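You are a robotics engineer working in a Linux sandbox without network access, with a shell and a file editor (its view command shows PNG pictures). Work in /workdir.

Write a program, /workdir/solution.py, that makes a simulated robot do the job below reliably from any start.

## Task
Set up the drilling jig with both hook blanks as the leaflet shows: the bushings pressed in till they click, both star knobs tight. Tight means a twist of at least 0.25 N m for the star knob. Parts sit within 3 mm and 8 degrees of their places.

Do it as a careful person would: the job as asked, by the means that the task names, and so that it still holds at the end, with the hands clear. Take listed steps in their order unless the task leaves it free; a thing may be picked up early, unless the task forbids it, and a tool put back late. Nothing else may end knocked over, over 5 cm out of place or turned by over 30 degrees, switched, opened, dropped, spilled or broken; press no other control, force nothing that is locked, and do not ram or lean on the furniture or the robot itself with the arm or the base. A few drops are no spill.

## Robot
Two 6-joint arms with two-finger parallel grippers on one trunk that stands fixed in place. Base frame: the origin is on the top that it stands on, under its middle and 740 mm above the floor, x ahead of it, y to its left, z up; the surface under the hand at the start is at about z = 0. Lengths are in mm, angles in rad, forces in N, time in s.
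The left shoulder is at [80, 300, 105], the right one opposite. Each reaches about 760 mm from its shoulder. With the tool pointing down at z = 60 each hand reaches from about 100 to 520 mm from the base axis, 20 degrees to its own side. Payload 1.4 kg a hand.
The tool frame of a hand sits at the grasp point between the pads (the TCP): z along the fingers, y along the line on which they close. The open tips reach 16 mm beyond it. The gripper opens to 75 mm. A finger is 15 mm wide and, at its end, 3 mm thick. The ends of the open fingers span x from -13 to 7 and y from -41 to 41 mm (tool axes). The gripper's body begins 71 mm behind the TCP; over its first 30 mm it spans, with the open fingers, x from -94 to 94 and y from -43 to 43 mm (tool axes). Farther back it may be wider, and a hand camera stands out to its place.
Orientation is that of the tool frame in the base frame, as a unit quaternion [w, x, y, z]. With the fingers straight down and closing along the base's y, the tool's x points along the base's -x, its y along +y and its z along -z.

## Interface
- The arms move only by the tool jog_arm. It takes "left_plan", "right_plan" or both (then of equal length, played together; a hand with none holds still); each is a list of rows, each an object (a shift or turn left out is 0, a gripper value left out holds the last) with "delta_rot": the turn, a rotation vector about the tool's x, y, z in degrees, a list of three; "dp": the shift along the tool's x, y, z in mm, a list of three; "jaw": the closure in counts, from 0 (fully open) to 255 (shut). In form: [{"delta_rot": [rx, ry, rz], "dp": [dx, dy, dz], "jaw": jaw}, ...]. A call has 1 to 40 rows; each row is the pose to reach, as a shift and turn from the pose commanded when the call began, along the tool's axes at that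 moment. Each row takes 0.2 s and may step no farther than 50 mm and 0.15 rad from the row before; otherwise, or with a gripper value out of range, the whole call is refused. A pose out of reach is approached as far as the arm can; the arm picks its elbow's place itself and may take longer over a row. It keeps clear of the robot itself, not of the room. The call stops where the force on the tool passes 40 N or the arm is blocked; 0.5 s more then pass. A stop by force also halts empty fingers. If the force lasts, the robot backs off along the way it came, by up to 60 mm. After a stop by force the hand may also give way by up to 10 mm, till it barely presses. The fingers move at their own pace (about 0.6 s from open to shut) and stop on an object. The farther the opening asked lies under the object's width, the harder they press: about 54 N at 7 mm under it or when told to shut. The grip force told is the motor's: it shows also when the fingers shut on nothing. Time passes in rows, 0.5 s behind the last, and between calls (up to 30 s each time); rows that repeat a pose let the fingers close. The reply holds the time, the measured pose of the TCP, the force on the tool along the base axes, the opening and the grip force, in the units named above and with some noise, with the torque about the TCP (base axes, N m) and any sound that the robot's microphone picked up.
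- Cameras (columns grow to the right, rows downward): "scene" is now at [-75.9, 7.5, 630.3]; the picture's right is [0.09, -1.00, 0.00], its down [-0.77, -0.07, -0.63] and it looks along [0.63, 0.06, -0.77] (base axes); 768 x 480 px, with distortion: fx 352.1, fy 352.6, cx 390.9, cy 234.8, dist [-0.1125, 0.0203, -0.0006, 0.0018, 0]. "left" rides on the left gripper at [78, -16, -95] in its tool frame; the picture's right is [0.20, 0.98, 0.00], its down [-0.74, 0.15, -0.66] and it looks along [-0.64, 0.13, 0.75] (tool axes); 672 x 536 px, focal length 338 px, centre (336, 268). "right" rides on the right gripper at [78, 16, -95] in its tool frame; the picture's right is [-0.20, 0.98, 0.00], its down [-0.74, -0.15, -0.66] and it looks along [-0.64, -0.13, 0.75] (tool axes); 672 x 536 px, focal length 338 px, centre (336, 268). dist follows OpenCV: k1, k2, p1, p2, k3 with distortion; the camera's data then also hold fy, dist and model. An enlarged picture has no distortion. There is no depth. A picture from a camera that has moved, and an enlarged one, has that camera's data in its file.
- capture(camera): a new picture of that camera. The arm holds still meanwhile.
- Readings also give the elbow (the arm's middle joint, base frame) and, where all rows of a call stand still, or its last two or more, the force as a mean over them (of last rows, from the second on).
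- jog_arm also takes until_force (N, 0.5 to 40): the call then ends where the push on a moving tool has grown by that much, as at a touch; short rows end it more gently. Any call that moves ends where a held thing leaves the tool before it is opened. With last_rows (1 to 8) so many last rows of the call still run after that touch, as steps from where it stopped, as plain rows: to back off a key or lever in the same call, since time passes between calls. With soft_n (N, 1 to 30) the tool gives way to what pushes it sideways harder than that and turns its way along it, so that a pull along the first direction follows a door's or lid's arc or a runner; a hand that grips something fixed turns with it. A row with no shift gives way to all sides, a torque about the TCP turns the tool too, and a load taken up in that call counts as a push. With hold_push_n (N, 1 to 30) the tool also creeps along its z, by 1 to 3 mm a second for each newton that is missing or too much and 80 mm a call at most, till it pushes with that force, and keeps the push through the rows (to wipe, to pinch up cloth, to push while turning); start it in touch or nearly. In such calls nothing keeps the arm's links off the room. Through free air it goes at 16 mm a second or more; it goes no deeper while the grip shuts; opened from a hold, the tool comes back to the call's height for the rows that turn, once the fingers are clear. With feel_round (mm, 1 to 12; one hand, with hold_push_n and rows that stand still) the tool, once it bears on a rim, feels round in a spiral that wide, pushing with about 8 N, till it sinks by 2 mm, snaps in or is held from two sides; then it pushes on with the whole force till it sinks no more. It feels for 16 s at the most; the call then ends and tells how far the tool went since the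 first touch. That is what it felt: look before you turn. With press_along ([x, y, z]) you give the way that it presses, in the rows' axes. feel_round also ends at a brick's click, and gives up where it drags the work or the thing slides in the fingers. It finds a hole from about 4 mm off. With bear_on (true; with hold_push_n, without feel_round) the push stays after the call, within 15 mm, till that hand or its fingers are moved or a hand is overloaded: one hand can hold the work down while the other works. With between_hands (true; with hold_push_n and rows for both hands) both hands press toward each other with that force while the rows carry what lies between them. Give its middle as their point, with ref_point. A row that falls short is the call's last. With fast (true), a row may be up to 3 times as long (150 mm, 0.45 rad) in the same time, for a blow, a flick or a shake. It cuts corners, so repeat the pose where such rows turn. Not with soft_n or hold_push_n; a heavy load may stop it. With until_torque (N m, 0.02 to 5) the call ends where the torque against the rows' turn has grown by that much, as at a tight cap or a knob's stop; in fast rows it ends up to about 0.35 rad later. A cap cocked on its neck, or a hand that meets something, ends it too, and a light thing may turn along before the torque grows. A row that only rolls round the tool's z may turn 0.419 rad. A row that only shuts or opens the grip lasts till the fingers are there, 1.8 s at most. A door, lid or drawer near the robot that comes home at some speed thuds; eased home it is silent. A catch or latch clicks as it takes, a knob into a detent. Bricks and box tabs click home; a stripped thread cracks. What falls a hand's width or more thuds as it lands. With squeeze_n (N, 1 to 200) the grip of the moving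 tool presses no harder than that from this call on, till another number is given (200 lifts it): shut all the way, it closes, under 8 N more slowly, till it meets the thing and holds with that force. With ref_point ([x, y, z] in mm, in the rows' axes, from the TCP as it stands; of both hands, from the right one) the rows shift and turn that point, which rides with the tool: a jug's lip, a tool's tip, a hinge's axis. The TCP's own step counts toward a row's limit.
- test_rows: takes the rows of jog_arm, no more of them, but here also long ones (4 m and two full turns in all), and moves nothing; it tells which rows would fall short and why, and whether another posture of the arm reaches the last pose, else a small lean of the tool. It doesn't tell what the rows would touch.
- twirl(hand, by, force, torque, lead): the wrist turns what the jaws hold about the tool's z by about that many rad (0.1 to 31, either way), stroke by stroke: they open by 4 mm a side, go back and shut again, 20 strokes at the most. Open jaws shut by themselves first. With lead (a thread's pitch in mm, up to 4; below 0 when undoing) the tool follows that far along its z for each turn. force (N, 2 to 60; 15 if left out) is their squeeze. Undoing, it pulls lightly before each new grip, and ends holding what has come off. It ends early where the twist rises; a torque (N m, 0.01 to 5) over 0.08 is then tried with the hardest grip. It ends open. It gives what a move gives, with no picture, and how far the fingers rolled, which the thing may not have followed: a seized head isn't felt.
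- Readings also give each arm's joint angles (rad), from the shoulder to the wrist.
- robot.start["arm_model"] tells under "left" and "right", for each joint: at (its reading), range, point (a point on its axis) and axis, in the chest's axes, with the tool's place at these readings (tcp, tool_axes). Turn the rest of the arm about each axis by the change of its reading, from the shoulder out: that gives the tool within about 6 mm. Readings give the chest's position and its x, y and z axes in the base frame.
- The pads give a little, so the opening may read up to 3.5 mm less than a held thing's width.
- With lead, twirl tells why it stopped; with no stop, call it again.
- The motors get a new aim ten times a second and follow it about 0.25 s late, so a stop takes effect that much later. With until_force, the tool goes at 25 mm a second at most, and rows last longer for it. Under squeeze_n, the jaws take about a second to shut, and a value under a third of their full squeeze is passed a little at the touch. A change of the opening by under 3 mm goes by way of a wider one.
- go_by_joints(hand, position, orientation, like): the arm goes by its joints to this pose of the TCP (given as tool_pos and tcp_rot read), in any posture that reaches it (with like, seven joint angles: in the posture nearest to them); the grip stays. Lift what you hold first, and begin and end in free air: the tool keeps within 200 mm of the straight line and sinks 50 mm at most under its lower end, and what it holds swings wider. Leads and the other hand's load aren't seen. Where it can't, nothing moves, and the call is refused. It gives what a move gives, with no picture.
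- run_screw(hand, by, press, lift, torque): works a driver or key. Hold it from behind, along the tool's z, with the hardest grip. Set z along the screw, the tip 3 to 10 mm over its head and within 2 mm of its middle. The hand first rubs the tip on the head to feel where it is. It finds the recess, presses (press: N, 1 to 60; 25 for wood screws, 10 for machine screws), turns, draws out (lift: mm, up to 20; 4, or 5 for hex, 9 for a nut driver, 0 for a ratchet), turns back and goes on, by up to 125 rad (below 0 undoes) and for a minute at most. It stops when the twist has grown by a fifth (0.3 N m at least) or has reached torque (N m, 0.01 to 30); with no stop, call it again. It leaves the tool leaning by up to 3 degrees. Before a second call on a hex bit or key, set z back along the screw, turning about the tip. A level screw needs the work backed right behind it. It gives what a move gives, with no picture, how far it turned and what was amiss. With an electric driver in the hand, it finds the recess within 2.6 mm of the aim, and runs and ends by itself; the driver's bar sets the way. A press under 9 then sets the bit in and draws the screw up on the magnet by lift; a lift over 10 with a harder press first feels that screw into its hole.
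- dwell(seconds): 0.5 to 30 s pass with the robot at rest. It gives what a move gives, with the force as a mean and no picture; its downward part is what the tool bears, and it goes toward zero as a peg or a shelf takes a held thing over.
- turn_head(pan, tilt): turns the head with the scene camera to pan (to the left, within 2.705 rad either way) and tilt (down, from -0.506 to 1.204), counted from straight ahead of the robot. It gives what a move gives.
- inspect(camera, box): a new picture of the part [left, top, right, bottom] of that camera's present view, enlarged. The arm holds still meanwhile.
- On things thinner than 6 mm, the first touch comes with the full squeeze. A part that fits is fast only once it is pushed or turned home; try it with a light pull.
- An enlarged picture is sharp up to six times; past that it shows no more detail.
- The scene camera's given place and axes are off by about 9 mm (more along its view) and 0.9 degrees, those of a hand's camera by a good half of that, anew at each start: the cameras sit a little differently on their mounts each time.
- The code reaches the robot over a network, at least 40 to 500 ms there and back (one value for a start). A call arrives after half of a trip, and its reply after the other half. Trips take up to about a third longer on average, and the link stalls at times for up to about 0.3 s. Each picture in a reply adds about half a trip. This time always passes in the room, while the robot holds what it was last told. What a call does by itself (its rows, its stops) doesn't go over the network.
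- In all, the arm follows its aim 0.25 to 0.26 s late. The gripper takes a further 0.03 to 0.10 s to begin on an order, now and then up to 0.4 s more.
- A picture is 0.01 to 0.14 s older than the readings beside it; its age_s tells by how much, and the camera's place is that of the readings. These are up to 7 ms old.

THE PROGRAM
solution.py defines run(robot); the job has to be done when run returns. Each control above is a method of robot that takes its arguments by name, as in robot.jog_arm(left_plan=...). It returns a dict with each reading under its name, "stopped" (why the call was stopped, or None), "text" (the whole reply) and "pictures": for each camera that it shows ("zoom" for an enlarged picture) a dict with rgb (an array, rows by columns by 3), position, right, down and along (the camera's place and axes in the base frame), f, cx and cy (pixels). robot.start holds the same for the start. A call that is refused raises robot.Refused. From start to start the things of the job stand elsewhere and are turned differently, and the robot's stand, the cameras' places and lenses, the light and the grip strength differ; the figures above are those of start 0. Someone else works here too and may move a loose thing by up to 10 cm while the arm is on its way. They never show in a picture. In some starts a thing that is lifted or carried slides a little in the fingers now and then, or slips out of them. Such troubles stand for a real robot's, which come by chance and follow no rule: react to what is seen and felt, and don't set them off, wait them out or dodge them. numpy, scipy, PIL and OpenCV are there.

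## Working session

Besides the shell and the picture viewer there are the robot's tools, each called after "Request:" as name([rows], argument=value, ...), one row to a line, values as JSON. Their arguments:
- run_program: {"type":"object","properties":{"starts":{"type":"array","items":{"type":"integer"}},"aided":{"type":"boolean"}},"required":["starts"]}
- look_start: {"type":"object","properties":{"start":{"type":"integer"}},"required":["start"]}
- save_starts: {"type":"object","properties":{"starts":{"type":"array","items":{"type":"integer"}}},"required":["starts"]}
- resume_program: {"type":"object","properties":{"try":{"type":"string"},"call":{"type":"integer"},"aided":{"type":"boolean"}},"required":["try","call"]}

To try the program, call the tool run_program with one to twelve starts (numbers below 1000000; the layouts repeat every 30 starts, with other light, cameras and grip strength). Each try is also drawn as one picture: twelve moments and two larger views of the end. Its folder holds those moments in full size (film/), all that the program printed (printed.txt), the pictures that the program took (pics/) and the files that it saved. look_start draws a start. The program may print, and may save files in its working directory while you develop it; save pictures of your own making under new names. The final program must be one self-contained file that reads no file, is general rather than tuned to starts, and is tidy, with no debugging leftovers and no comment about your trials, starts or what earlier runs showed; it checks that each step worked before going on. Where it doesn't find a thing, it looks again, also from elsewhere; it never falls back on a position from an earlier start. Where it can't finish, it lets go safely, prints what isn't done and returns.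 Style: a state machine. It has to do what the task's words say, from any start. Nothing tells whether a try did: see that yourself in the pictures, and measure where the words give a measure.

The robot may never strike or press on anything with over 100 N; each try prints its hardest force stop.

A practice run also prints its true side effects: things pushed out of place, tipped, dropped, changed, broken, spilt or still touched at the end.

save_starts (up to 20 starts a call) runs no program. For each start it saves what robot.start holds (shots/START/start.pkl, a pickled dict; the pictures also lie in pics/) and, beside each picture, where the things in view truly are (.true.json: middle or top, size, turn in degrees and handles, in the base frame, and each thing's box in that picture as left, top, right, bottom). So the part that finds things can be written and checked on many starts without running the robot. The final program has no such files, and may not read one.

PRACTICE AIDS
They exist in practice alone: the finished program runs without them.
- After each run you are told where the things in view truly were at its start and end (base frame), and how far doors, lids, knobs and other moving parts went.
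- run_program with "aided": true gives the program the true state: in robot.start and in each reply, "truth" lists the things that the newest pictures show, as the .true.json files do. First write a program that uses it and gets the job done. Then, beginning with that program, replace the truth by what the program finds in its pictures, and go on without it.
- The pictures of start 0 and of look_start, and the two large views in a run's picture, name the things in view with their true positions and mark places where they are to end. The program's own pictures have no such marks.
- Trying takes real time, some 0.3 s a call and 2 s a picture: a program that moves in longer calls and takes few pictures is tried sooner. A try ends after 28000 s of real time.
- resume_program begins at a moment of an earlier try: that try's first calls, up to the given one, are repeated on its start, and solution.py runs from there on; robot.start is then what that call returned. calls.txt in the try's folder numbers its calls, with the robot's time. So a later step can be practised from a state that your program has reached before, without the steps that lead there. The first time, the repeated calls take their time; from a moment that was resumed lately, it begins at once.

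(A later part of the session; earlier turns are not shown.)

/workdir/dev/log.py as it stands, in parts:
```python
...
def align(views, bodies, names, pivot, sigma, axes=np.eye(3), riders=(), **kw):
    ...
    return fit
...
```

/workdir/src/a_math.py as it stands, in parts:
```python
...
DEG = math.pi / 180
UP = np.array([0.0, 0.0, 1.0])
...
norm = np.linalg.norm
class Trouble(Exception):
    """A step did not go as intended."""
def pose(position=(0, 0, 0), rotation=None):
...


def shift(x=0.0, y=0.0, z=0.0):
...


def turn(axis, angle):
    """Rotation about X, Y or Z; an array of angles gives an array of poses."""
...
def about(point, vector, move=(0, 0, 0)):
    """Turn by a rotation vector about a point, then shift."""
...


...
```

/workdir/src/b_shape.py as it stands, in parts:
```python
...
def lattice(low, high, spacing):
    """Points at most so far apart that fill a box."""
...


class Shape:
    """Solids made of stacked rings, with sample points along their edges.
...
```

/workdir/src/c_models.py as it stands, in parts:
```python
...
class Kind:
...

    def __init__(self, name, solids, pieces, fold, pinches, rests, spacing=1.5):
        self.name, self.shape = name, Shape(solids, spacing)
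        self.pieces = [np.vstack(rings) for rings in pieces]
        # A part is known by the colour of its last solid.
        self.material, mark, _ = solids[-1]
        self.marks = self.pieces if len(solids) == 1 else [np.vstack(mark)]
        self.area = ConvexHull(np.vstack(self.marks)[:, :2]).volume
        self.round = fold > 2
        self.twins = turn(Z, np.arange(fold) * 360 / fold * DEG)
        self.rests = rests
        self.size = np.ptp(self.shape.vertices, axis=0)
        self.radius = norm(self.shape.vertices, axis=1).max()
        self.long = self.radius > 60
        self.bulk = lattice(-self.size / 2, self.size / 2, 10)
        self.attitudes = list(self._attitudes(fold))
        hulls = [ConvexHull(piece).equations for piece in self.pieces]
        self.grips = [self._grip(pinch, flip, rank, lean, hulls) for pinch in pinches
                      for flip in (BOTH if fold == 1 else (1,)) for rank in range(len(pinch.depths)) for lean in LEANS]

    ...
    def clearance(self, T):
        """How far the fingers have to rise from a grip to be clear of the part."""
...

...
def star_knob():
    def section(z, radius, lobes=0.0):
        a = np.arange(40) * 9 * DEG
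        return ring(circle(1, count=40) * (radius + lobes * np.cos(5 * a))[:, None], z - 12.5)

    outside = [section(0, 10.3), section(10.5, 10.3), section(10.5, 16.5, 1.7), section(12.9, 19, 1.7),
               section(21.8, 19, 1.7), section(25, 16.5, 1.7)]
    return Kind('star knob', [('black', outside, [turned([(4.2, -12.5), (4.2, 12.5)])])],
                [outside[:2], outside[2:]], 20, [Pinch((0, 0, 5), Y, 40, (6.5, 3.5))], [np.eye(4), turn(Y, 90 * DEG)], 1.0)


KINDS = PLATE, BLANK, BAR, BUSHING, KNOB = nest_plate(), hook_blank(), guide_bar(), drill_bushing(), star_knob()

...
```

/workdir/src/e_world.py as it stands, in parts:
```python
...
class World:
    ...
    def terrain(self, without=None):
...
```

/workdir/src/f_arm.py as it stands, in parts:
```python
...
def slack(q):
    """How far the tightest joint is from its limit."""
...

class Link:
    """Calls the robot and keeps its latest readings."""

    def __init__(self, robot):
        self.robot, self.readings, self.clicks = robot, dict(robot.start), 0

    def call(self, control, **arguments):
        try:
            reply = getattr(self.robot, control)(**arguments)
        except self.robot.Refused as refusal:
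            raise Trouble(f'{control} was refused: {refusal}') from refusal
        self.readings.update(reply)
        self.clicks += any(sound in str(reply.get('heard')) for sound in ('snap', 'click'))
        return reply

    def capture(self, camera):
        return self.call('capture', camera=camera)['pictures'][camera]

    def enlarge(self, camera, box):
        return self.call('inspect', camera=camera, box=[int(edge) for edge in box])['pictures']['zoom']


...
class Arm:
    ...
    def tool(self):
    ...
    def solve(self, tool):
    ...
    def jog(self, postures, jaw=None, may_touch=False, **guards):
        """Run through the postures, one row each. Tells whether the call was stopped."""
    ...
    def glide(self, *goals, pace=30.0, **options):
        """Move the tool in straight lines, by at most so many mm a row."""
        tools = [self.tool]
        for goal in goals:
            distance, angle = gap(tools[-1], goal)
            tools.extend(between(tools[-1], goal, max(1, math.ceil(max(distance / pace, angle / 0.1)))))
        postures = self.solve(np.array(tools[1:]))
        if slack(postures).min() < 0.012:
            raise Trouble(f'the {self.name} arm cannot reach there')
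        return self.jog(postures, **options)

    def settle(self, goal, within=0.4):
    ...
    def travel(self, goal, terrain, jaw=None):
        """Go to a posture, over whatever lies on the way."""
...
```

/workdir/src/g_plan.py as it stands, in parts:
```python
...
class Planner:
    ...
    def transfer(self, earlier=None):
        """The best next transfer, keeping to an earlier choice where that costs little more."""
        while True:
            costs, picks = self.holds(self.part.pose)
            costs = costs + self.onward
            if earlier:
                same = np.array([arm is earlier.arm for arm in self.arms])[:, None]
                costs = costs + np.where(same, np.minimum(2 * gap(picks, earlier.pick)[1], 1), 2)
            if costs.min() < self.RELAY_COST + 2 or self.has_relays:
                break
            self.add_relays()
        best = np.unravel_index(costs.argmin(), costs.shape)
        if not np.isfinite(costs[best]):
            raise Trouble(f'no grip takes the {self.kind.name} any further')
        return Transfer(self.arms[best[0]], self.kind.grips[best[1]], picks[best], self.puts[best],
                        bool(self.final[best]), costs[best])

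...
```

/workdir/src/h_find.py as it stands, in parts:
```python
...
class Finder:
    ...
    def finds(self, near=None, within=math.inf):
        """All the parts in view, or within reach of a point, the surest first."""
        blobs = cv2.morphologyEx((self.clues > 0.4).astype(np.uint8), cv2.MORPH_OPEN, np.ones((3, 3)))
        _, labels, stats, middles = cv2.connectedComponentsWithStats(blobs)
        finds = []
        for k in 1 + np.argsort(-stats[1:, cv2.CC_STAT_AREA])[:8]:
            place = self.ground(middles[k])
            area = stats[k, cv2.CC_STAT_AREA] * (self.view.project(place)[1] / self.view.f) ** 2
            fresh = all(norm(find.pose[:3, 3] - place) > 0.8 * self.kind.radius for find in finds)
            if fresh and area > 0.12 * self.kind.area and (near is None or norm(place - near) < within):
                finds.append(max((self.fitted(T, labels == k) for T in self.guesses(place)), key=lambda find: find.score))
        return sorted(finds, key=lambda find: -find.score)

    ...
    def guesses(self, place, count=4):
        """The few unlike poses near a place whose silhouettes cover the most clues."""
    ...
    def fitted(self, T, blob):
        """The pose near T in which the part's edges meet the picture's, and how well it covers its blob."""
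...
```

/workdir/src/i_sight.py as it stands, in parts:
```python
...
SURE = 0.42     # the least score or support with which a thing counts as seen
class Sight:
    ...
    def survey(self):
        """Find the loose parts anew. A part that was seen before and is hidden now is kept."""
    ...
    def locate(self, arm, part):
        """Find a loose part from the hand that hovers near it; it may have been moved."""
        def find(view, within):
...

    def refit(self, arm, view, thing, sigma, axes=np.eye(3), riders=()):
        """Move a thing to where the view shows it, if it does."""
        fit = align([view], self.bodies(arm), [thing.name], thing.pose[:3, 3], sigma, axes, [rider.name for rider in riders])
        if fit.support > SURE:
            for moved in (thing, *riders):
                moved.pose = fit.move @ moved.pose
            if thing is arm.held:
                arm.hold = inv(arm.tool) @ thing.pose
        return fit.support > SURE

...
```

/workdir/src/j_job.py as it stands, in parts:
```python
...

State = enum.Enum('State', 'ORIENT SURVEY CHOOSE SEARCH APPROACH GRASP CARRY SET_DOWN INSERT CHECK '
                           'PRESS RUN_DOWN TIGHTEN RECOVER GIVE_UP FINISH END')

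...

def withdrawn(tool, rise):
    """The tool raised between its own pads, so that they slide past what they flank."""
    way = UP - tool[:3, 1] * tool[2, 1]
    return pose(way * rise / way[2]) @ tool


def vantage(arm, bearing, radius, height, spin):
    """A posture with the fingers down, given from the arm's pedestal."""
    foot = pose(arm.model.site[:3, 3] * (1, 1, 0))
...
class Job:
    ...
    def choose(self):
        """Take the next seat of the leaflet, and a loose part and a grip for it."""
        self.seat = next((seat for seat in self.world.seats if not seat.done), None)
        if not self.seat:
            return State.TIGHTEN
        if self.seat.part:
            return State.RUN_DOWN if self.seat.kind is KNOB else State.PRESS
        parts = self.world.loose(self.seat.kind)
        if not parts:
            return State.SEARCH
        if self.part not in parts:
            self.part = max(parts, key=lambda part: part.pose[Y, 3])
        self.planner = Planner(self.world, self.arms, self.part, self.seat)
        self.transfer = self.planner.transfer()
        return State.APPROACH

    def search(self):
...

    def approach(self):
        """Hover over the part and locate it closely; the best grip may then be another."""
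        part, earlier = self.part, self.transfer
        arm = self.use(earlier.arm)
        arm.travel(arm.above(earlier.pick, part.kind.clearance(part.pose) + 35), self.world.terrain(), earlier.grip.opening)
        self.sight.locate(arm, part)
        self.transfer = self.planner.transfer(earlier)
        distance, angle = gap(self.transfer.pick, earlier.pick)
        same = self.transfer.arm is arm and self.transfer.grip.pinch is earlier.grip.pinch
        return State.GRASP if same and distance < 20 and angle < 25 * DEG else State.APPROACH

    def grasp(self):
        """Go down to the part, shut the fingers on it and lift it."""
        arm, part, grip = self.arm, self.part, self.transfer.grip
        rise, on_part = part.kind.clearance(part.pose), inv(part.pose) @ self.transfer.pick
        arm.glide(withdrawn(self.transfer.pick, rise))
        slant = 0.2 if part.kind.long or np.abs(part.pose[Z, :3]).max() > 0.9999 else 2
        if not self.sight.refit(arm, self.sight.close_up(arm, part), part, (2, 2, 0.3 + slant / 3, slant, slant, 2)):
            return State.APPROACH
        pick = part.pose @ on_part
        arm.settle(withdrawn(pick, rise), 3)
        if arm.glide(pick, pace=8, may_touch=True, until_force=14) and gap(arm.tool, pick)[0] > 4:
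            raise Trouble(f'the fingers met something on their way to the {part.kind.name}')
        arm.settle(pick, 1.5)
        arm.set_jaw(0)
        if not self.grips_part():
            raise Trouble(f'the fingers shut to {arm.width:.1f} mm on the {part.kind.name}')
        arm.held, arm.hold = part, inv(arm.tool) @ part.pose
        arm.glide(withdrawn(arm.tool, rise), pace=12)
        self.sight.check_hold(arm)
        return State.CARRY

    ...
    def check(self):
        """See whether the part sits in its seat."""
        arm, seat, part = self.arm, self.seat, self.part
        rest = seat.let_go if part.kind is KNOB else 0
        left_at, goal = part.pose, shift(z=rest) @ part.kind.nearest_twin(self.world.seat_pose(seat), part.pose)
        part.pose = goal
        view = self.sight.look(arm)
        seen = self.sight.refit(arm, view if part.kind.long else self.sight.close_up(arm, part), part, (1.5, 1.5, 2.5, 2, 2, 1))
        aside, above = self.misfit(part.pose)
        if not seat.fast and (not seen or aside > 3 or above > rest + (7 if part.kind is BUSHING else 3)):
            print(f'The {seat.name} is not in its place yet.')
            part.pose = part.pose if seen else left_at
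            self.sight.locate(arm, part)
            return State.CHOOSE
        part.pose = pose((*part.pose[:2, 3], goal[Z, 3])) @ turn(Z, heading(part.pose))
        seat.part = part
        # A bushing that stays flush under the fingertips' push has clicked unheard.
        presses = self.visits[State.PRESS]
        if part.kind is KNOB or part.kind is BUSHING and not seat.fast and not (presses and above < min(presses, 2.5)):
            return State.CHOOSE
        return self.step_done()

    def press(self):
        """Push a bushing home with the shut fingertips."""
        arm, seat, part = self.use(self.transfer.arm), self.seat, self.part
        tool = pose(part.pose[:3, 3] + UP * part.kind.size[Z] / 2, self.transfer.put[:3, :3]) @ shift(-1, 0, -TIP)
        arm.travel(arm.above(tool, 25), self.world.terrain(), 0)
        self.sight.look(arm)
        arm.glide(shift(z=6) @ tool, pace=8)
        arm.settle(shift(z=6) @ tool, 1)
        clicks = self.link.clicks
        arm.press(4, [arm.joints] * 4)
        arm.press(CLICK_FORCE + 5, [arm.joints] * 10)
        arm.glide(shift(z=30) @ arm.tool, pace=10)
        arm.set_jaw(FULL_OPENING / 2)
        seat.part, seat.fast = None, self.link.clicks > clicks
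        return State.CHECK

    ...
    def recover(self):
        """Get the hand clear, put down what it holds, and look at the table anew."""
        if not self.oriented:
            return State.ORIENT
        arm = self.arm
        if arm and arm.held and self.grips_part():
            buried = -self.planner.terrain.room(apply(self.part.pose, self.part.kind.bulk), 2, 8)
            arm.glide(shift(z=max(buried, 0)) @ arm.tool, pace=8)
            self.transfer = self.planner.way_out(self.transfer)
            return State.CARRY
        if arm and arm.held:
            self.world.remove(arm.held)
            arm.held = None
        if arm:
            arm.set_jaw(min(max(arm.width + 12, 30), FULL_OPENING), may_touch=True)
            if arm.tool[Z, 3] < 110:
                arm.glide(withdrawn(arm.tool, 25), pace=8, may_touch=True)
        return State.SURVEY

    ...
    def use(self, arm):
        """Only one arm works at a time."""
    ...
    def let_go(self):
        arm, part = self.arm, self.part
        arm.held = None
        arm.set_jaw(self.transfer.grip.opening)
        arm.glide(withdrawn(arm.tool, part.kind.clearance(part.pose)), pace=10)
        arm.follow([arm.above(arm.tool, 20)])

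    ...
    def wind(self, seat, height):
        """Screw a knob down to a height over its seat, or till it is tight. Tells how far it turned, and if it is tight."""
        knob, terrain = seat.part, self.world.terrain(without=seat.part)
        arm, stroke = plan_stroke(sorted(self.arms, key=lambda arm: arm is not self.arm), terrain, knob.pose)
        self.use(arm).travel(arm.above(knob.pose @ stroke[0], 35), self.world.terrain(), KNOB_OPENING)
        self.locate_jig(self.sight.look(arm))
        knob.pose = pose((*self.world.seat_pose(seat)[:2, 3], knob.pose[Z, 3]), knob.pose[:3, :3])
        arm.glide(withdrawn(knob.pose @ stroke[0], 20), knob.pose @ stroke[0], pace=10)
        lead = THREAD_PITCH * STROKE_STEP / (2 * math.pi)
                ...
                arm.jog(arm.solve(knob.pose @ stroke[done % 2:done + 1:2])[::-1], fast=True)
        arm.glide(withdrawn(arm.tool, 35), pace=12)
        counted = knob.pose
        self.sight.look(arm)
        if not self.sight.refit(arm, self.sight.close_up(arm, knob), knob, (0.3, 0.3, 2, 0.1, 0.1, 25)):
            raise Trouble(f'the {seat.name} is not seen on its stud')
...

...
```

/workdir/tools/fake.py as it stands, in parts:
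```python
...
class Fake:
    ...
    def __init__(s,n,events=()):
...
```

```bash
cd /workdir; cat dev/log.py tools/fake.py tools/dev.py tools/survey.py tools/fits.py tools/build.py tools/mont.py; ls runs
```

```text
# ---- development only: logging
import pickle, time, traceback
np.set_printoptions(precision=2, suppress=True, linewidth=200)
LOG = {'calls': [], 'fits': [], 'states': []}
SHAPES = {id(v): k for k, v in dict(TABLE=TABLE, BOARD=BOARD, FITTINGS=FITTINGS, BASE=BASE, LEAFLET=LEAFLET, POST=POST, PEDESTAL=PEDESTAL, PALM=PALM).items()}
SHAPES.update({id(v): f'FINGERS[{k}]' for k, v in FINGERS.items()}); SHAPES.update({id(v): f'LIMBS[{k}]' for k, v in enumerate(LIMBS)})
for _n in ('PLATE', 'BLANK', 'BAR', 'BUSHING', 'KNOB'):
    SHAPES[id(eval(_n))] = _n; SHAPES[id(eval(_n).shape)] = _n + '.shape'
    SHAPES.update({id(g): f'{_n}.grips[{k}]' for k, g in enumerate(eval(_n).grips)})
NOW = {'job': None, 'truth': None}
VERBOSE = True
say, TRACE = print, []
def print(*a): TRACE.append(' '.join(map(str, a)))
_call = Link.call
def call(self, control, **kw):
    reply = _call(self, control, **kw)
    n = len(LOG['calls']) + 1
    for name, p in reply.get('pictures', {}).items(): p['file'] = f'{n + 1:03d}_{name}.png'
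    if reply.get('truth'): NOW['truth'] = reply['truth']
    LOG['calls'].append((control, kw, {k: v for k, v in reply.items() if k not in ('pictures', 'truth')}))
    if control not in ('capture', 'inspect', 'turn_head') and VERBOSE:
        h = kw.get('hand') or ('left' if 'left_plan' in kw else 'right'); arm = NOW['job'].arms[h == 'right']
        rows = kw.get(h + '_plan', [])
        extra = [l for l in reply['text'].split('\n') if not l.startswith(('time:', 'left_', 'right_', 'chest', 'head', 'left joints', 'right joints', 'truth'))]
        print(f"    #{n} t{reply['time']:.1f} {control[:5]} {h[0]} n{len(rows)}", {k: v for k, v in kw.items() if 'plan' not in k and k != 'press_along'} or '', 'tool', arm.tool[:3, 3], 'F', reply[h + '_wrist_force'], 'Tz', reply[h + '_torque'][2], 'w', arm.width, reply[h + '_grasp_force'], reply['stopped'] or '', ' | '.join(extra)[:400])
    return reply
Link.call = call
_view = View.__init__
def view_init(self, picture, T):
    _view(self, picture, T); self.meta = {k: v for k, v in picture.items() if k != 'rgb'}
View.__init__ = view_init
def packed(bodies): return {n: (SHAPES.get(id(s)), T.copy()) for n, (s, T) in bodies.items()}
_align = align
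def align(views, bodies, names, pivot, sigma, axes=np.eye(3), riders=(), **kw):
    t = time.process_time(); fit = _align(views, bodies, names, pivot, sigma, axes, riders, **kw)
    LOG['fits'].append(dict(views=[(v.meta, v.pose.copy()) for v in views], bodies=packed(bodies), names=list(names), pivot=np.array(pivot, float), sigma=np.array(sigma, float), axes=axes.copy(), riders=list(riders), move=fit.move, support=fit.support, count=fit.count))
    if VERBOSE and names[0] not in ('part', 'leaflet'): print(f"      fit{len(LOG['fits']) - 1} {views[0].meta.get('file')} {names[0]} sup {fit.support:.2f} n{fit.count}", (apply(fit.move, pivot) - pivot) @ axes, rot_vector(fit.move) @ axes / DEG, f'{time.process_time() - t:.1f}s')
    return fit
def freeze(o, seen):
    if isinstance(o, Link): return ('@', 'LINK')
    if isinstance(o, (Planner, Terrain)): return None
    if isinstance(o, Counter): return ('@', 'Counter()')
    if isinstance(o, View): return ('@view', o.meta, o.pose.copy(), o.rgb.shape)
    if isinstance(o, State): return ('@', 'State.' + o.name)
    if isinstance(o, (Shape, Kind, Grip)): return ('@', SHAPES[id(o)])
    if isinstance(o, (list, tuple)): return type(o)(freeze(x, seen) for x in o)
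    if isinstance(o, dict): return {k: freeze(v, seen) for k, v in o.items()}
    if hasattr(o, '__dict__'):
        if id(o) in seen: return ('@ref', seen[id(o)])
        seen[id(o)] = len(seen)
        return ('@obj', type(o).__name__, seen[id(o)], freeze(o.__dict__, seen))
    return o
def thaw(o, seen, link):
    if isinstance(o, tuple) and o and isinstance(o[0], str) and o[0].startswith('@'):
        if o[0] == '@': return link if o[1] == 'LINK' else eval(o[1])
        if o[0] == '@view': return View({**o[1], 'rgb': np.zeros(o[3])}, o[2])
        if o[0] == '@ref': return seen[o[1]]
        x = seen[o[2]] = object.__new__(eval(o[1])); x.__dict__.update(thaw(o[3], seen, link)); return x
    if isinstance(o, (list, tuple)): return type(o)(thaw(x, seen, link) for x in o)
    if isinstance(o, dict): return {k: thaw(v, seen, link) for k, v in o.items()}
    return o
def logged(state):
    inner = getattr(Job, state.name.lower())
    def method(self):
        n = len(LOG['calls']); tr = self.transfer
        LOG['states'].append((n, state.name, freeze(self, {}), {k: v for k, v in self.link.readings.items() if k not in ('pictures', 'truth', 'arm_model')}))
        print(f"== [{len(LOG['states']) - 1}] call {n} t{self.link.readings['time']:.0f} {state.name}", self.seat.name if self.seat else '', f'{tr.arm.name} lean {math.degrees(math.atan2(-tr.pick[2, 0], -tr.pick[2, 2])):.0f} cost {tr.cost:.1f} final {tr.final}' if tr and state.name in ('APPROACH', 'GRASP') else '')
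        return inner(self)
    setattr(Job, state.name.lower(), method)
for _s in State:
    if _s is not State.END: logged(_s)
_finds = Finder.finds
def finds(self, *a):
    t = time.process_time(); out = _finds(self, *a)
    LOG.setdefault('finds', []).append(dict(view=(self.view.meta, self.view.pose.copy()), kind=SHAPES[id(self.kind)], bodies=packed(self.bodies), args=a, out=[(f.pose, f.score) for f in out]))
    print(f"      find{len(LOG['finds']) - 1} {self.view.meta.get('file')} {self.kind.name} {time.process_time() - t:.1f}s", *(f"| {f.score:.2f} {f.pose[:3, 3].round(1)} t{math.degrees(math.acos(np.clip(f.pose[2, 2], -1, 1))):.0f} y{heading(f.pose) / DEG:.0f}" for f in out if f.score > .15))
    return out
Finder.finds = finds
_misfit = Job.misfit
def misfit(self, T):
    out = _misfit(self, T); print('   misfit', np.round(out, 1)); return out
Job.misfit = misfit
RESUME = None
def run(robot):
    NOW['truth'] = robot.start.get('truth')
    job, state = Job(robot), State.ORIENT
    if RESUME:
        import base64, zlib
        n, name, frozen, readings = pickle.loads(zlib.decompress(base64.b64decode(RESUME)))
        link = job.link; link.readings = {**readings, **robot.start}
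        fresh = job; job = thaw(frozen, {}, link); state = State[name]
        for a, b in [(job, fresh), (job.sight, fresh.sight), (job.world, fresh.world), *zip(job.arms, fresh.arms), *zip(job.world.seats, fresh.world.seats)]:
            for k, v in b.__dict__.items(): a.__dict__.setdefault(k, v)
        if job.part and job.seat and job.part.name in job.world.things: job.planner = Planner(job.world, job.arms, job.part, job.seat)
    NOW['job'] = job
    try:
        job.run(state)
    except Exception:
        say(traceback.format_exc()[-600:]); print(traceback.format_exc())
    finally:
        for arm in job.arms: print(arm.name, 'errors', arm.model.errors[:3], arm.model.errors[3:] / DEG, 'mount', arm.mount[:3, 3])
        LOG['world'] = packed(job.world.bodies())
        pickle.dump(LOG, open('log.pkl', 'wb')); open('trace.txt', 'w').write('\n'.join(TRACE) + '\n')
        say(' / '.join(t[:110] for t in TRACE if not t.startswith((' ', '==', 'left errors', 'right errors')))[-700:])
# offline logic test: python tools/fake.py LAYOUT [slip]   (no physics, ideal arms)
import glob,sys,json,os
exec(''.join(open(f).read() for f in sorted(glob.glob('/workdir/src/*.py'))+['/workdir/dev/log.py']))
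NAMED={'red nest plate':PLATE,'guide bar':BAR,'hook blank':BLANK,'drill bushing':BUSHING,'star knob':KNOB}
class Fake:
    class Refused(Exception): pass
    def __init__(s,n,events=()):
        tr=json.load(open(f'/workdir/shots/{n}/pics/000_scene.true.json'))['things']; s.w=World(); s.events=dict(events); s.n=0; s.t=0
        b=np.array([o for o in tr if 'board' in o['name']][0]['centre'])*[1,1,0]; s.B=shift(*-b); s.rng=np.random.default_rng(n)
        seen=list(tr)
        for cam in('left','right'):
            for o in json.load(open(f'/workdir/shots/{n}/pics/000_{cam}.true.json'))['things']:
                if all(o['centre']!=p['centre'] for p in seen): seen.append(o)
        for r in glob.glob(f'/workdir/runs/01[02]_start{n}/log.pkl'): seen=pickle.load(open(r,'rb'))['truth']
        s.w.add('post',POST,s.B)
        for side in BOTH: s.w.add(f'p{side}',PEDESTAL,s.B@shift(60,300*side,105))
        for o in seen:
            if 'leaflet' in o['name']: s.w.add('leaflet',LEAFLET,pose((o['centre']-b)*[1,1,0])@turn(Z,(o['yaw']+90)*DEG)@shift(-95))
        ter=s.w.terrain()
        for o in seen:
            if o['name'] in NAMED:
                k=NAMED[o['name']]; T=pose(o['centre']-b)@turn(Z,o['yaw']*DEG)@turn(X,o['tilt']*DEG if k.round or o['tilt']>45 else 0)
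                s.w.add_part(k,shift(z=-ter.room(apply(T,k.shape.points),-2,0))@T)
        s.tool={h:s.B@shift(399,300*side,130)@turn(Y,180*DEG) for h,side in(('left',1),('right',-1))}; s.width={'left':75.,'right':75.}; s.held={}; s.tq=0
        s.mount={h:Arm(None,h,side).mount for h,side in(('left',1),('right',-1))}; s.head=(0,.86); s.start=s.reply()
    def reply(s,**kw):
        r={'time':s.t,'stopped':None,'text':''}
        for h,T in s.tool.items():
            T=inv(s.B)@T; r.update({h+'_tool_pos':T[:3,3].tolist(),h+'_tcp_rot':np.roll(Rotation.from_matrix(T[:3,:3]).as_quat(),1).tolist(),h+'_gripper_width':round(s.width[h],1),h+'_wrist_force':[0,0,0],h+'_torque':[0,0,round(s.tq,2)],h+'_grasp_force':0})
        return {**r,**kw}
    def turn_head(s,pan,tilt): s.head=(pan,tilt); return s.reply()
    def capture(s,camera): return {'pictures':{camera:s.shot(camera,None)},'text':'','stopped':None}
    def inspect(s,camera,box): return {'pictures':{'zoom':s.shot(camera,box)},'text':'','stopped':None}
    def shot(s,cam,box):
        W,H,f=(768,480,352) if cam=='scene' else (672,536,338); cx,cy=W/2,H/2; bodies=s.w.bodies()
        if cam=='scene': T=s.B@shift(-76,7,630)@turn(Z,s.head[0])@turn(Y,s.head[1])@pose((0,0,0),np.array([[0,0,1],[-1,0,0],[0,-1,0.]]))
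        else:
            T=s.tool[cam]@s.mount[cam]; side=1 if cam=='left' else -1
            bodies.update({f'f{k}':(FINGERS[k,k==side],s.tool[cam]@shift(y=k*s.width[cam]/2)) for k in BOTH})
        if box: z=W/(box[2]-box[0]); f*=z; cx=(cx-box[0])*z; cy=(cy-box[1])*z
        p=dict(rgb=np.zeros((H,W,3)),f=f,cx=cx,cy=cy); v=View(p,T); d=Drawing(v,bodies)
        n=d.planes@T[:3,:3].T; n/=-norm(n,axis=1)[:,None]-1e-12; tone=COLOURS[d.materials,:3].copy(); tone[:,0]+=0.35*(n@np.array([-.3,.3,.9])-.8)
        rgb=np.exp(tone@inv(TONE).T)[d.face]-8; Tb=inv(s.B)@T
        return {**p,'rgb':np.clip(cv2.GaussianBlur(rgb,(0,0),.7)+s.rng.normal(size=rgb.shape)*2,0,255).astype(np.uint8),'position':Tb[:3,3],'right':Tb[:3,0],'down':Tb[:3,1],'along':Tb[:3,2]}
    def seat_of(s,part):
        for seat in s.w.seats:
            if seat.kind is part.kind and (seat.host=='base' or any(o.name==seat.host and o.part for o in s.w.seats)):
                G=s.w.seat_pose(seat)
                if norm((G-part.pose)[:2,3])<1.6 and part.pose[2,3]<G[2,3]+seat.entry+8 and part.pose[2,2]>.98: return seat,G
        return None,None
    def jog_arm(s,left_plan=None,right_plan=None,hold_push_n=None,until_torque=None,fast=False,**kw):
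        h='left' if left_plan else 'right'; rows=left_plan or right_plan; T0=s.tool[h]; out={}; s.n+=1; s.t+=.2*len(rows)+.5; side=1 if h=='left' else -1
        Ts=[T0@pose(r['dp'],rot_matrix(np.array(r['delta_rot'])*DEG)) for r in rows]; assert 0<len(rows)<=40
        d,a=gap(np.array([T0,*Ts[:-1]]),np.array(Ts))
        if d.max()>50*(3 if fast else 1) or a.max()>.15*(3 if fast else 1): raise s.Refused(f'row too long {d.max()} {a.max()}')
        ev=s.events.get(s.n)
        if 'jaw' in rows[0]:
            want=75*(1-rows[0]['jaw']/255)
            if h in s.held and want>s.width[h]+2:
                p,_=s.held.pop(h); seat,G=s.seat_of(p); s.tq=0
                if seat: seat.part=p; p.pose=shift(z=min(p.pose[2,3]-G[2,3],7.3) if p.kind is KNOB else 0)@p.kind.nearest_twin(G,p.pose)
                else: s.settle(p)
            if h not in s.held:
                for p in s.w.things.values():
                    if p.kind and want<s.width[h]:
                        P=apply(inv(T0)@p.pose,p.shape.points); P=P[(np.abs(P[:,0]+2)<9)&(P[:,2]<16)&(P[:,2]>-10)&(np.abs(P[:,1])<s.width[h]/2+1)]
                        if len(P) and np.ptp(P[:,1])>want+1:
                            s.held[h]=(p,shift(y=-(P[:,1].max()+P[:,1].min())/2)@inv(T0)@p.pose); want=np.ptp(P[:,1])-1
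                s.width[h]=want
        for T in Ts:
            if slack(joints_for(side,inv(s.B@shift(60,300*side,105))@T))<-.02: out['text']='out of reach'; break
            prev=s.tool[h]; s.tool[h]=T
            if h in s.held:
                p,hold=s.held[h]; on=any(x.part is p for x in s.w.seats) and p.kind is KNOB
                if on:
                    ang=rot_vector(T@inv(prev))[2]; p.pose=shift(z=ang*1.25/2/math.pi)@p.pose@turn(Z,ang)
                    if p.pose[2,3]<70.5:
                        s.tq+=-ang*9 if not until_torque else .2; p.pose[2,3]=70.5
                        if until_torque: out['stopped']='torque'; break
                else:
                    p.pose=T@hold
                    for x in s.w.seats:
                        if x.part is p: x.part=None
        if h in s.held and hold_push_n:
            p,hold=s.held[h]; seat,G=s.seat_of(p)
            if seat and s.rng.random()<.7: dz=G[2,3]+seat.let_go-p.pose[2,3]; out['heard']='snap' if hold_push_n>20 and s.rng.random()<.5 else None
            else: dz=-s.w.terrain(p).room(apply(p.pose,p.shape.points),0,0)-1
            s.tool[h]=shift(z=dz)@s.tool[h]; p.pose=s.tool[h]@hold
        elif hold_push_n:
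            s.tool[h]=shift(z=-6*(hold_push_n<10))@s.tool[h]; out['heard']='snap' if hold_push_n>20 else None
        if h in s.held and len(rows)>6 and not hold_push_n and not until_torque and s.events.get('slip',0)>s.rng.random():
            p,_=s.held.pop(h); s.width[h]=0; p.pose=shift(-60,-50)@p.pose; s.settle(p); out['stopped']='the held thing left the tool'
        return s.reply(**out)
    def settle(s,p):
        for ax in ([Z] if p.kind.round else [Y,Z]):
            t=turn_onto(p.pose[:3,ax],UP*np.sign(p.pose[2,ax]))
            if norm(t)<.5: p.pose=about(p.pose[:3,3],t)@p.pose
        p.pose=shift(z=-s.w.terrain(p).room(apply(p.pose,p.shape.points),-2,0))@p.pose
if __name__=='__main__':
    os.makedirs(f'/tmp/fake{sys.argv[1]}',exist_ok=True); os.chdir(f'/tmp/fake{sys.argv[1]}'); t=time.time()
    r=Fake(int(sys.argv[1]),{'slip':float(sys.argv[2])} if len(sys.argv)>2 else {}); run(r)
    say(f'sim {r.t:.0f}s real {time.time()-t:.0f}s pictures',sum(c[0] in('capture','inspect') for c in LOG['calls']),[s.name for s in r.w.seats if not s.part])
import pickle, glob, json, os, sys, time
exec(''.join(open(f).read() for f in sorted(glob.glob('/workdir/src/*.py'))))
np.set_printoptions(precision=2,suppress=True,linewidth=170)
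def qpose(p,q): return pose(p,Rotation.from_quat(np.roll(q,-1)).as_matrix())
def overlay(view,bodies,names,out=None,sc=1):
    d=Drawing(view,bodies); e=Edges(d,bodies,names,2)
    im=cv2.resize(np.clip(view.rgb[...,::-1],0,255).astype(np.uint8),None,fx=sc,fy=sc,interpolation=cv2.INTER_CUBIC)
    for (u,v),o in zip(e.uv,e.outline): cv2.circle(im,(int(((u+.5)*sc-.5)*16),int(((v+.5)*sc-.5)*16)),10,(255,0,255) if o else (0,255,255),-1,cv2.LINE_AA,4)
    if out: cv2.imwrite(out,im)
    return im
def grid(ims,cols,out,sc=1):
    ims=[cv2.resize(i,None,fx=sc,fy=sc,interpolation=cv2.INTER_AREA) for i in ims]
    H=max(i.shape[0] for i in ims);W=max(i.shape[1] for i in ims); M=np.zeros(((len(ims)+cols-1)//cols*H,cols*W,3),np.uint8)
    for k,i in enumerate(ims): M[k//cols*H:k//cols*H+i.shape[0],k%cols*W:k%cols*W+i.shape[1]]=i
    cv2.imwrite(out,M)
NAMED={'red nest plate':PLATE,'guide bar':BAR,'hook blank':BLANK,'drill bushing':BUSHING,'star knob':KNOB}
def truth(s): return json.load(open(f'shots/{s%30}/pics/000_scene.true.json'))['things']
class FakeRobot:
    Refused=RuntimeError
    def __init__(s,n): s.start=pickle.load(open(f'shots/{n}/start.pkl','rb'))
def load(run):
    """log of a run, with the picture files of its fits resolved"""
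    run=run if run.startswith('runs') else glob.glob(f'runs/{run}*')[0]
    L=pickle.load(open(run+'/log.pkl','rb')); L['run']=run
    files=[f for f in sorted(glob.glob(run+'/pics/*.png')) if not os.path.basename(f).startswith('000_')]
    names=[f'{k+2:03d}_'+('zoom' if c=='inspect' else kw['camera'])+'.png' for k,(c,kw,r) in enumerate(L['calls']) if c in('capture','inspect')]
    L['files']=dict(zip(names,files[len(files)-len(names):])); return L
def view_of(L,meta,T): return View({**meta,'rgb':cv2.imread(L['files'][meta['file']])[...,::-1]},T.copy())
def unpacked(b): return {n:(eval(s),T) for n,(s,T) in b.items()}
def fit_args(L,k):
    f=L['fits'][k]; return [view_of(L,*v) for v in f['views']],unpacked(f['bodies']),f['names'],f['pivot'],f['sigma'],f['axes'],f['riders']
def fit_picture(L,k,sc=1):
    f=L['fits'][k]; views,bodies,names,*_=fit_args(L,k)
    moved={n:(s,f['move']@T if n in names or n in f['riders'] else T) for n,(s,T) in bodies.items()}
    im=overlay(views[0],moved,names,sc=sc); cv2.putText(im,f"{k} {names[0]} {f['support']:.2f}",(5,20),0,.6,(0,0,255),2); return im
exec(open('/workdir/tools/dev.py').read())
ims=[]; kind=eval(sys.argv[1]); name=[n for n,k in NAMED.items() if k is kind][0]
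for r in ([glob.glob(f'runs/01[02]_start{a}')[0] for a in sys.argv[2:]] or sorted(glob.glob('runs/01[02]_*'))):
    L=load(r); b=np.array([o for o in L['truth'] if 'board' in o['name']][0]['centre'])*[1,1,0]
    tr=[o for o in L['truth'] if o['name']==name]
    for meta,T,bod in L['survey'][1:]:
        v=view_of(L,meta,T); bodies={n:x for n,x in unpacked(bod).items() if 'limb' not in n}
        F=Finder(v,kind,bodies,Terrain(bodies))
        for o in tr:
            c=o['centre']-b; uv,_=v.project(c)
            if not v.inside(uv,30): continue
            n,lab=cv2.connectedComponents(cv2.morphologyEx((F.clues>.4).astype(np.uint8),cv2.MORPH_OPEN,np.ones((3,3)))); w=lab[int(uv[1])-6:int(uv[1])+6,int(uv[0])-6:int(uv[0])+6]; k=np.bincount(w[w>0],minlength=1).argmax()
            out=[]; row=[]
            for G in F.guesses(c):
                f=F.fitted(G,lab==k); out.append(f"t{math.degrees(math.acos(G[2,2])):.0f}>{math.degrees(math.acos(np.clip(f.pose[2,2],-1,1))):.0f} {f.score:.2f}")
                im=overlay(v,{**bodies,'p':(kind.shape,f.pose)},['p'],sc=3); u0,v0=(uv*3).astype(int); row.append(cv2.getRectSubPix(im,(170,170),(float(u0),float(v0))))
            print(r,o['tilt'],' | '.join(out)); ims+=row
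grid(ims[:64],8,'/tmp/m.png',1)
exec(open('/workdir/tools/dev.py').read())
L=load(sys.argv[1]); ks=[int(k) for k in sys.argv[4:]]
grid([fit_picture(L,k) for k in ks],int(sys.argv[2]),'/tmp/m.png',float(sys.argv[3]))
import glob,sys
src=''.join(open(f).read() for f in sorted(glob.glob('/workdir/src/*.py'))).rstrip()+'\n'
extra=''.join('\n\n'+open(f).read() for f in sys.argv[1:])
open('/workdir/solution.py','w').write(src+extra)
compile(src+extra,'solution.py','exec')
print(len(src.split('\n')),'lines')
import sys, cv2, numpy as np
# usage: mont.py out cols scale files...
out, cols, sc = sys.argv[1], int(sys.argv[2]), float(sys.argv[3])
ims=[]
for f in sys.argv[4:]:
    im=cv2.imread(f)
    if im is None: print('missing',f); continue
    im=cv2.resize(im,None,fx=sc,fy=sc,interpolation=cv2.INTER_AREA)
    cv2.putText(im,f.split('/')[-1][:-4],(3,14),0,0.5,(0,0,0),3);cv2.putText(im,f.split('/')[-1][:-4],(3,14),0,0.5,(0,255,255),1)
    ims.append(im)
H=max(i.shape[0] for i in ims);W=max(i.shape[1] for i in ims)
rows=(len(ims)+cols-1)//cols
M=np.zeros((rows*H,cols*W,3),np.uint8)
for k,i in enumerate(ims): M[k//cols*H:k//cols*H+i.shape[0],k%cols*W:k%cols*W+i.shape[1]]=i
cv2.imwrite(out,M)
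001_start0
003_start0
004_start0
004_start13
004_start8
005_start12
005_start8
006_start8
007_start8
008_start8
009_start8
010_start0
010_start8
011_start0
012_start1
012_start11
012_start13
012_start14
012_start16
012_start18
012_start19
012_start2
012_start3
012_start5
012_start7
012_start9
013_start0
014_start0
```

```bash
cd /workdir; python - <<'E'
import re
p='src/c_models.py'; s=open(p).read()
s=s.replace('''    def __init__(self, name, solids, pieces, fold, pinches, rests, spacing=1.5):
        self.name, self.shape = name, Shape(solids, spacing)''','''    def __init__(self, name, solids, pieces, fold, pinches, rests, spacing=1.5, spins=(0,)):
        self.name, self.shape = name, Shape(solids, spacing)
        self.spins = turn(Z, np.array(spins) * DEG)     # turns by which a round part looks a little different''')
s=s.replace('''[np.eye(4), turn(Y, 90 * DEG)], 1.0)


KINDS''','''[np.eye(4), turn(Y, 90 * DEG)], 1.0,
                (0, 24, 48))


KINDS''')
open(p,'w').write(s)
p='src/h_find.py'; s=open(p).read()
s=s.replace('''                finds.append(max((self.fitted(T, labels == k) for T in self.guesses(place)), key=lambda find: find.score))''','''                tries = [self.fitted(T @ spin, labels == k) for T in self.guesses(place) for spin in self.kind.spins]
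                finds.append(max(tries, key=lambda find: find.score))''')
open(p,'w').write(s)
p='tools/survey.py'; s=open(p).read()
s=s.replace("f=F.fitted(G,lab==k);","f=max((F.fitted(G@sp,lab==k) for sp in kind.spins),key=lambda f:f.score);")
open(p,'w').write(s)
E
export OMP_NUM_THREADS=1; (timeout 500 python tools/fake.py 0 > /tmp/f0.txt 2>&1 &) ; time python tools/survey.py KNOB 1 2 9 0 8 5 13; cat /tmp/f0.txt
```

```text
runs/012_start1 53 t0>12 0.58 | t50>54 0.57 | t125>131 0.50 | t155>152 0.50
runs/012_start2 90 t0>22 0.52 | t100>91 0.73 | t50>52 0.43 | t155>150 0.52
runs/012_start2 0 t0>0 0.74 | t125>134 0.44 | t50>46 0.42 | t100>97 0.51
runs/012_start9 0 t0>0 0.82 | t155>143 0.57 | t50>40 0.55 | t50>42 0.47
runs/012_start9 90 t0>24 0.65 | t100>91 0.81 | t125>129 0.55 | t50>41 0.52
runs/010_start0 0 t0>0 0.73 | t75>76 0.64 | t100>98 0.65 | t155>164 0.65
runs/010_start0 0 t0>0 0.79 | t75>76 0.67 | t100>99 0.66 | t155>165 0.61
runs/010_start8 0 t0>0 0.83 | t100>104 0.58 | t75>69 0.58 | t155>146 0.57
runs/010_start8 0 t0>0 0.79 | t155>148 0.62 | t50>51 0.66 | t155>149 0.68
runs/012_start5 0 t0>0 0.85 | t155>165 0.61 | t75>71 0.46 | t100>103 0.49
runs/012_start5 0 t0>0 0.85 | t155>164 0.54 | t100>109 0.75 | t75>70 0.75
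runs/012_start5 0 t0>0 0.84 | t155>150 0.55 | t75>79 0.64 | t100>103 0.60
runs/012_start13 0 t0>0 0.92 | t50>26 0.68 | t125>129 0.71 | t155>154 0.80
runs/012_start13 0 t0>0 0.91 | t50>43 0.66 | t125>132 0.66 | t75>68 0.81
runs/012_start13 0 t0>0 0.90 | t125>128 0.70 | t50>51 0.75 | t155>153 0.69
real	0m16.081s
user	0m15.805s
sys	0m0.160s
```

```bash
cd /workdir; sleep 100; cat /tmp/f0.txt; grep -v '^      \|^    #' /tmp/fake0/trace.txt | head -120
```

```text
 reach there / recover: the right arm cannot reach there / recover: the right arm cannot reach there / recover: the right arm cannot reach there / recover: the right arm cannot reach there / recover: the right arm cannot reach there / recover: the right arm cannot reach there / recover: the right arm cannot reach there / recover: the right arm cannot reach there / recover: the right arm cannot reach there / recover: the right arm cannot reach there / recover: the right arm cannot reach there / recover: the right arm cannot reach there / recover: the right arm cannot reach there / recover: the right arm cannot reach there / Not done: the left knob is not tight; the right knob is not in place.
sim 428s real 44s pictures 115 []
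== [0] call 0 t0 ORIENT  
== [1] call 16 t26 SURVEY  
== [2] call 19 t26 CHOOSE  
== [3] call 19 t26 APPROACH nest plate left lean 8 cost 1.4 final True
== [4] call 21 t29 GRASP nest plate left lean 8 cost 1.4 final True
== [5] call 27 t33 CARRY nest plate 
== [6] call 29 t37 INSERT nest plate 
   misfit [0.3 3.9]
== [7] call 37 t44 CHECK nest plate 
   misfit [0.4 0.1]
== [8] call 38 t44 CHOOSE nest plate 
== [9] call 38 t44 APPROACH left blank left lean 0 cost 0.1 final True
== [10] call 41 t46 GRASP left blank left lean 0 cost 0.1 final True
== [11] call 47 t50 CARRY left blank 
== [12] call 49 t54 INSERT left blank 
   misfit [1.6 9.2]
== [13] call 55 t59 INSERT left blank 
   misfit [ 2.  11.2]
== [14] call 62 t68 INSERT left blank 
== [15] call 68 t81 INSERT left blank 
   misfit [0.5 0.3]
== [16] call 79 t88 CHECK left blank 
   misfit [ 0.2 -0.3]
== [17] call 81 t88 CHOOSE left blank 
== [18] call 81 t88 APPROACH right blank left lean 0 cost 0.1 final True
== [19] call 84 t91 GRASP right blank left lean -0 cost 0.1 final True
== [20] call 90 t95 CARRY right blank 
== [21] call 92 t99 INSERT right blank 
   misfit [1.7 9.4]
== [22] call 98 t104 INSERT right blank 
   misfit [1.4 2.4]
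== [23] call 107 t115 CHECK right blank 
   misfit [0.9 0.4]
== [24] call 109 t115 CHOOSE right blank 
== [25] call 109 t115 APPROACH guide bar right lean 15 cost 0.7 final True
== [26] call 112 t121 GRASP guide bar right lean 15 cost 0.7 final True
== [27] call 118 t125 CARRY guide bar 
== [28] call 120 t129 INSERT guide bar 
   misfit [0.5 0.3]
== [29] call 128 t136 CHECK guide bar 
   misfit [0.6 0.6]
== [30] call 129 t136 CHOOSE guide bar 
== [31] call 129 t136 APPROACH left bushing left lean -7 cost 0.3 final True
== [32] call 133 t144 APPROACH left bushing left lean -7 cost 1.4 final True
== [33] call 137 t151 GRASP left bushing left lean -7 cost 0.4 final True
== [34] call 143 t154 CARRY left bushing 
== [35] call 146 t162 INSERT left bushing 
   misfit [0.1 9.2]
== [36] call 152 t167 INSERT left bushing 
   misfit [0.2 0.2]
== [37] call 161 t176 CHECK left bushing 
   misfit [ 0.2 -0.5]
== [38] call 163 t176 CHOOSE left bushing 
== [39] call 163 t176 PRESS left bushing 
== [40] call 170 t184 CHECK left bushing 
   misfit [ 0.2 -0.4]
== [41] call 172 t184 CHOOSE left bushing 
== [42] call 172 t184 APPROACH right bushing right lean -7 cost 0.9 final True
== [43] call 176 t191 GRASP right bushing right lean -7 cost 1.1 final True
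== [44] call 182 t195 CARRY right bushing 
== [45] call 184 t199 INSERT right bushing 
   misfit [0.4 9.6]
== [46] call 191 t208 INSERT right bushing 
   misfit [0.2 0.1]
== [47] call 202 t226 CHECK right bushing 
   misfit [ 0.1 -0.3]
== [48] call 204 t226 CHOOSE right bushing 
== [49] call 204 t226 PRESS right bushing 
== [50] call 211 t233 CHECK right bushing 
   misfit [ 0.1 -0.7]
== [51] call 213 t233 CHOOSE right bushing 
== [52] call 213 t233 APPROACH left knob left lean 15 cost 1.3 final True
== [53] call 217 t241 GRASP left knob left lean 15 cost 1.3 final True
== [54] call 223 t245 CARRY left knob 
== [55] call 225 t247 INSERT left knob 
   misfit [ 0.6 11.9]
== [56] call 232 t257 INSERT left knob 
   misfit [0.7 8.3]
== [57] call 241 t266 CHECK left knob 
   misfit [0.1 7.2]
== [58] call 243 t266 CHOOSE left knob 
== [59] call 243 t266 RUN_DOWN left knob 
run_down: the left knob is not seen on its stud
== [60] call 295 t374 RECOVER left knob 
== [61] call 296 t375 SURVEY left knob 
== [62] call 300 t379 CHOOSE left knob 
== [63] call 300 t379 RUN_DOWN left knob 
 knob left knob 0.0 False counted 71.47146892811848 seen [10.14 97.57 70.93]
== [64] call 306 t386 CHOOSE left knob 
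== [65] call 306 t386 APPROACH right knob right lean -7 cost 1.5 final True
== [66] call 310 t394 GRASP right knob right lean -8 cost 1.5 final True
== [67] call 316 t398 CARRY right knob 
== [68] call 319 t407 INSERT right knob 
   misfit [0.9 8.6]
insert: the right arm cannot reach there
== [69] call 326 t414 RECOVER right knob 
recover: the right arm cannot reach there
== [70] call 327 t415 RECOVER right knob 
recover: the right arm cannot reach there
== [71] call 328 t416 RECOVER right knob 
recover: the right arm cannot reach there
== [72] call 329 t416 RECOVER right knob 
recover: the right arm cannot reach there
== [73] call 330 t417 RECOVER right knob 
recover: the right arm cannot reach there
== [74] call 331 t418 RECOVER right knob 
recover: the right arm cannot reach there
== [75] call 332 t418 RECOVER right knob 
recover: the right arm cannot reach there
== [76] call 333 t419 RECOVER right knob 
recover: the right arm cannot reach there
== [77] call 334 t420 RECOVER right knob 
recover: the right arm cannot reach there
== [78] call 335 t420 RECOVER right knob 
recover: the right arm cannot reach there
== [79] call 336 t421 RECOVER right knob 
recover: the right arm cannot reach there
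== [80] call 337 t422 RECOVER right knob 
recover: the right arm cannot reach there
== [81] call 338 t423 RECOVER right knob 
```

```bash
cd /workdir; python - <<'E'
def sub(p,*pairs):
    s=open(p).read()
    for a,b in pairs:
        assert a in s,(p,a)
        s=s.replace(a,b)
    open(p,'w').write(s)
sub('src/f_arm.py',
('''        if slack(postures).min() < 0.012:
            raise Trouble(f'the {self.name} arm cannot reach there')
        return self.jog(postures, **options)
''','''        if slack(postures).min() < min(0.012, slack(self.joints) - 0.005):
            raise Trouble(f'the {self.name} arm cannot reach there')
        return self.jog(postures, **options)

    def rise(self, height, **options):
        """Raise the tool between its own pads, leaning it no more than the joints' limits ask."""
        goal = withdrawn(self.tool, height)
        leans = sorted(lattice((-0.4, -0.4, -0.08), (0.4, 0.4, 0.08), 0.04), key=norm)
        goals = (about(goal[:3, 3], lean) @ goal for lean in leans)
        self.glide(next((T for T in goals if slack(self.solve(T)) > 0.03), goal), **options)
'''),
('''class Link:
''','''def withdrawn(tool, rise):
    """The tool raised between its own pads, so that they slide past what they flank."""
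    way = UP - tool[:3, 1] * tool[2, 1]
    return pose(way * rise / way[2]) @ tool


class Link:
'''))
sub('src/j_job.py',
('''def withdrawn(tool, rise):
    """The tool raised between its own pads, so that they slide past what they flank."""
    way = UP - tool[:3, 1] * tool[2, 1]
    return pose(way * rise / way[2]) @ tool


''',''),
("arm.glide(withdrawn(arm.tool, rise), pace=12)","arm.rise(rise, pace=12)"),
("arm.glide(withdrawn(arm.tool, 25), pace=8, may_touch=True)","arm.rise(25, pace=8, may_touch=True)"),
("arm.glide(withdrawn(arm.tool, part.kind.clearance(part.pose)), pace=10)","arm.rise(part.kind.clearance(part.pose), pace=10)"),
("arm.glide(withdrawn(arm.tool, 35), pace=12)","arm.rise(35, pace=12)"),
("arm.glide(shift(z=30) @ arm.tool, pace=10)","arm.rise(30, pace=10)"),
("arm.glide(shift(z=max(buried, 0)) @ arm.tool, pace=8)","arm.rise(max(buried, 0), pace=8)"),
("arm.glide(withdrawn(knob.pose @ stroke[0], 20), knob.pose @ stroke[0], pace=10)","arm.glide(knob.pose @ stroke[0], pace=8)"),
("(0.3, 0.3, 2, 0.1, 0.1, 25)):","(0.3, 0.3, 2, 0.1, 0.1, 8), spins=KNOB.spins):"),
("part, (1.5, 1.5, 2.5, 2, 2, 1))","part, (1.5, 1.5, 2.5, 2, 2, 2))"),
("ORIENT SURVEY CHOOSE SEARCH APPROACH GRASP CARRY SET_DOWN INSERT CHECK '\n                           'PRESS","ORIENT SURVEY CHOOSE SEARCH EXAMINE APPROACH GRASP CARRY SET_DOWN INSERT '\n                           'CHECK PRESS"),
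('''        self.transfer = self.planner.transfer()
        return State.APPROACH
''','''        self.transfer = self.planner.transfer()
        return State.APPROACH if self.transfer else State.EXAMINE
'''),
('''    def approach(self):
''','''    def examine(self):
        """Look closely, each time from another side, at a part for which no grip has been found."""
        place = self.part.pose[:3, 3]
        arm = self.use(min(self.arms, key=lambda arm: norm(arm.model.site[:3, 3] - place)))
        x, y, _ = place - arm.model.site[:3, 3]
        spin = (0, 60, -60)[self.visits[State.EXAMINE] % 3] * DEG
        arm.travel(vantage(arm, math.atan2(y, x), np.clip(math.hypot(x, y), 190, 440), 120, spin), self.world.terrain())
        self.sight.locate(arm, self.part)
        return State.CHOOSE

    def approach(self):
'''),
('''        self.transfer = self.planner.transfer(earlier)
''','''        self.transfer = self.planner.transfer(earlier)
        if not self.transfer:
            return State.EXAMINE
'''))
sub('src/g_plan.py',
('''        """The best next transfer, keeping to an earlier choice where that costs little more."""''','''        """The best next transfer, if there is any, keeping to an earlier choice where that costs little more."""'''),
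('''            raise Trouble(f'no grip takes the {self.kind.name} any further')
''','''            return None
'''))
sub('src/i_sight.py',
('''    def refit(self, arm, view, thing, sigma, axes=np.eye(3), riders=()):
        """Move a thing to where the view shows it, if it does."""
        fit = align([view], self.bodies(arm), [thing.name], thing.pose[:3, 3], sigma, axes, [rider.name for rider in riders])
        if fit.support > SURE:
            for moved in (thing, *riders):
                moved.pose = fit.move @ moved.pose
''','''    def refit(self, arm, view, thing, sigma, axes=np.eye(3), riders=(), spins=(np.eye(4),)):
        """Move a thing to where the view shows it, if it does; it may have made any of the spins."""
        bodies, names = self.bodies(arm), [rider.name for rider in riders]
        fit, spin = max(((align([view], {**bodies, thing.name: (thing.shape, thing.pose @ spin)}, [thing.name],
                                thing.pose[:3, 3], sigma, axes, names), spin) for spin in spins), key=lambda pair: pair[0].support)
        if fit.support > SURE:
            thing.pose = thing.pose @ spin
            for moved in (thing, *riders):
                moved.pose = fit.move @ moved.pose
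'''))
open('/workdir/tools/sub.py','w').write('''def sub(p,*pairs):
    p='/workdir/'+p; s=open(p).read()
    for a,b in pairs:
        assert a in s,(p,a)
        s=s.replace(a,b)
    open(p,'w').write(s)
''')
E
export OMP_NUM_THREADS=1; for n in 0 9 16 14 1 2 18 19; do echo $n; done | xargs -P2 -I{} sh -c 'timeout 280 python tools/fake.py {} > /tmp/f{}.txt 2>&1'; for n in 0 9 16 14 1 2 18 19; do echo "--- $n"; cut -c1-700 /tmp/f$n.txt; done
```

```text
--- 0
The jig is set up.
sim 585s real 40s pictures 123 []
--- 9
approach: the drill bushing is not where it was seen / approach: the drill bushing is not where it was seen / The right knob is not in its place yet. / check: the star knob is not where it was seen / The jig is set up.
sim 710s real 101s pictures 171 []
--- 16
Not done: the left bushing is not in place; the right bushing is not in place; the left knob is not in place; 
sim 214s real 112s pictures 101 ['left bushing', 'right bushing', 'left knob', 'right knob']
--- 14
The jig is set up.
sim 616s real 52s pictures 139 []
--- 1
The jig is set up.
sim 558s real 43s pictures 109 []
--- 2
The jig is set up.
sim 590s real 54s pictures 137 []
--- 18
The jig is set up.
sim 542s real 37s pictures 105 []
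--- 19
right arm finds no clear way / search: the right arm finds no clear way / search: the right arm finds no clear way / search: the right arm finds no clear way / search: the right arm finds no clear way / search: the right arm finds no clear way / search: the right arm finds no clear way / search: the right arm finds no clear way / search: the right arm finds no clear way / search: the right arm finds no clear way / search: the right arm finds no clear way / search: the right arm finds no clear way / search: the right arm finds no clear way / search: the right arm finds no clear way / Not done: the right blank is not in place; the guide bar is not in place; the left bushing is not in place; th
sim 87s real 75s pictures 68 ['right blank', 'guide bar', 'left bushing', 'right bushing', 'left knob', 'right knob']
```

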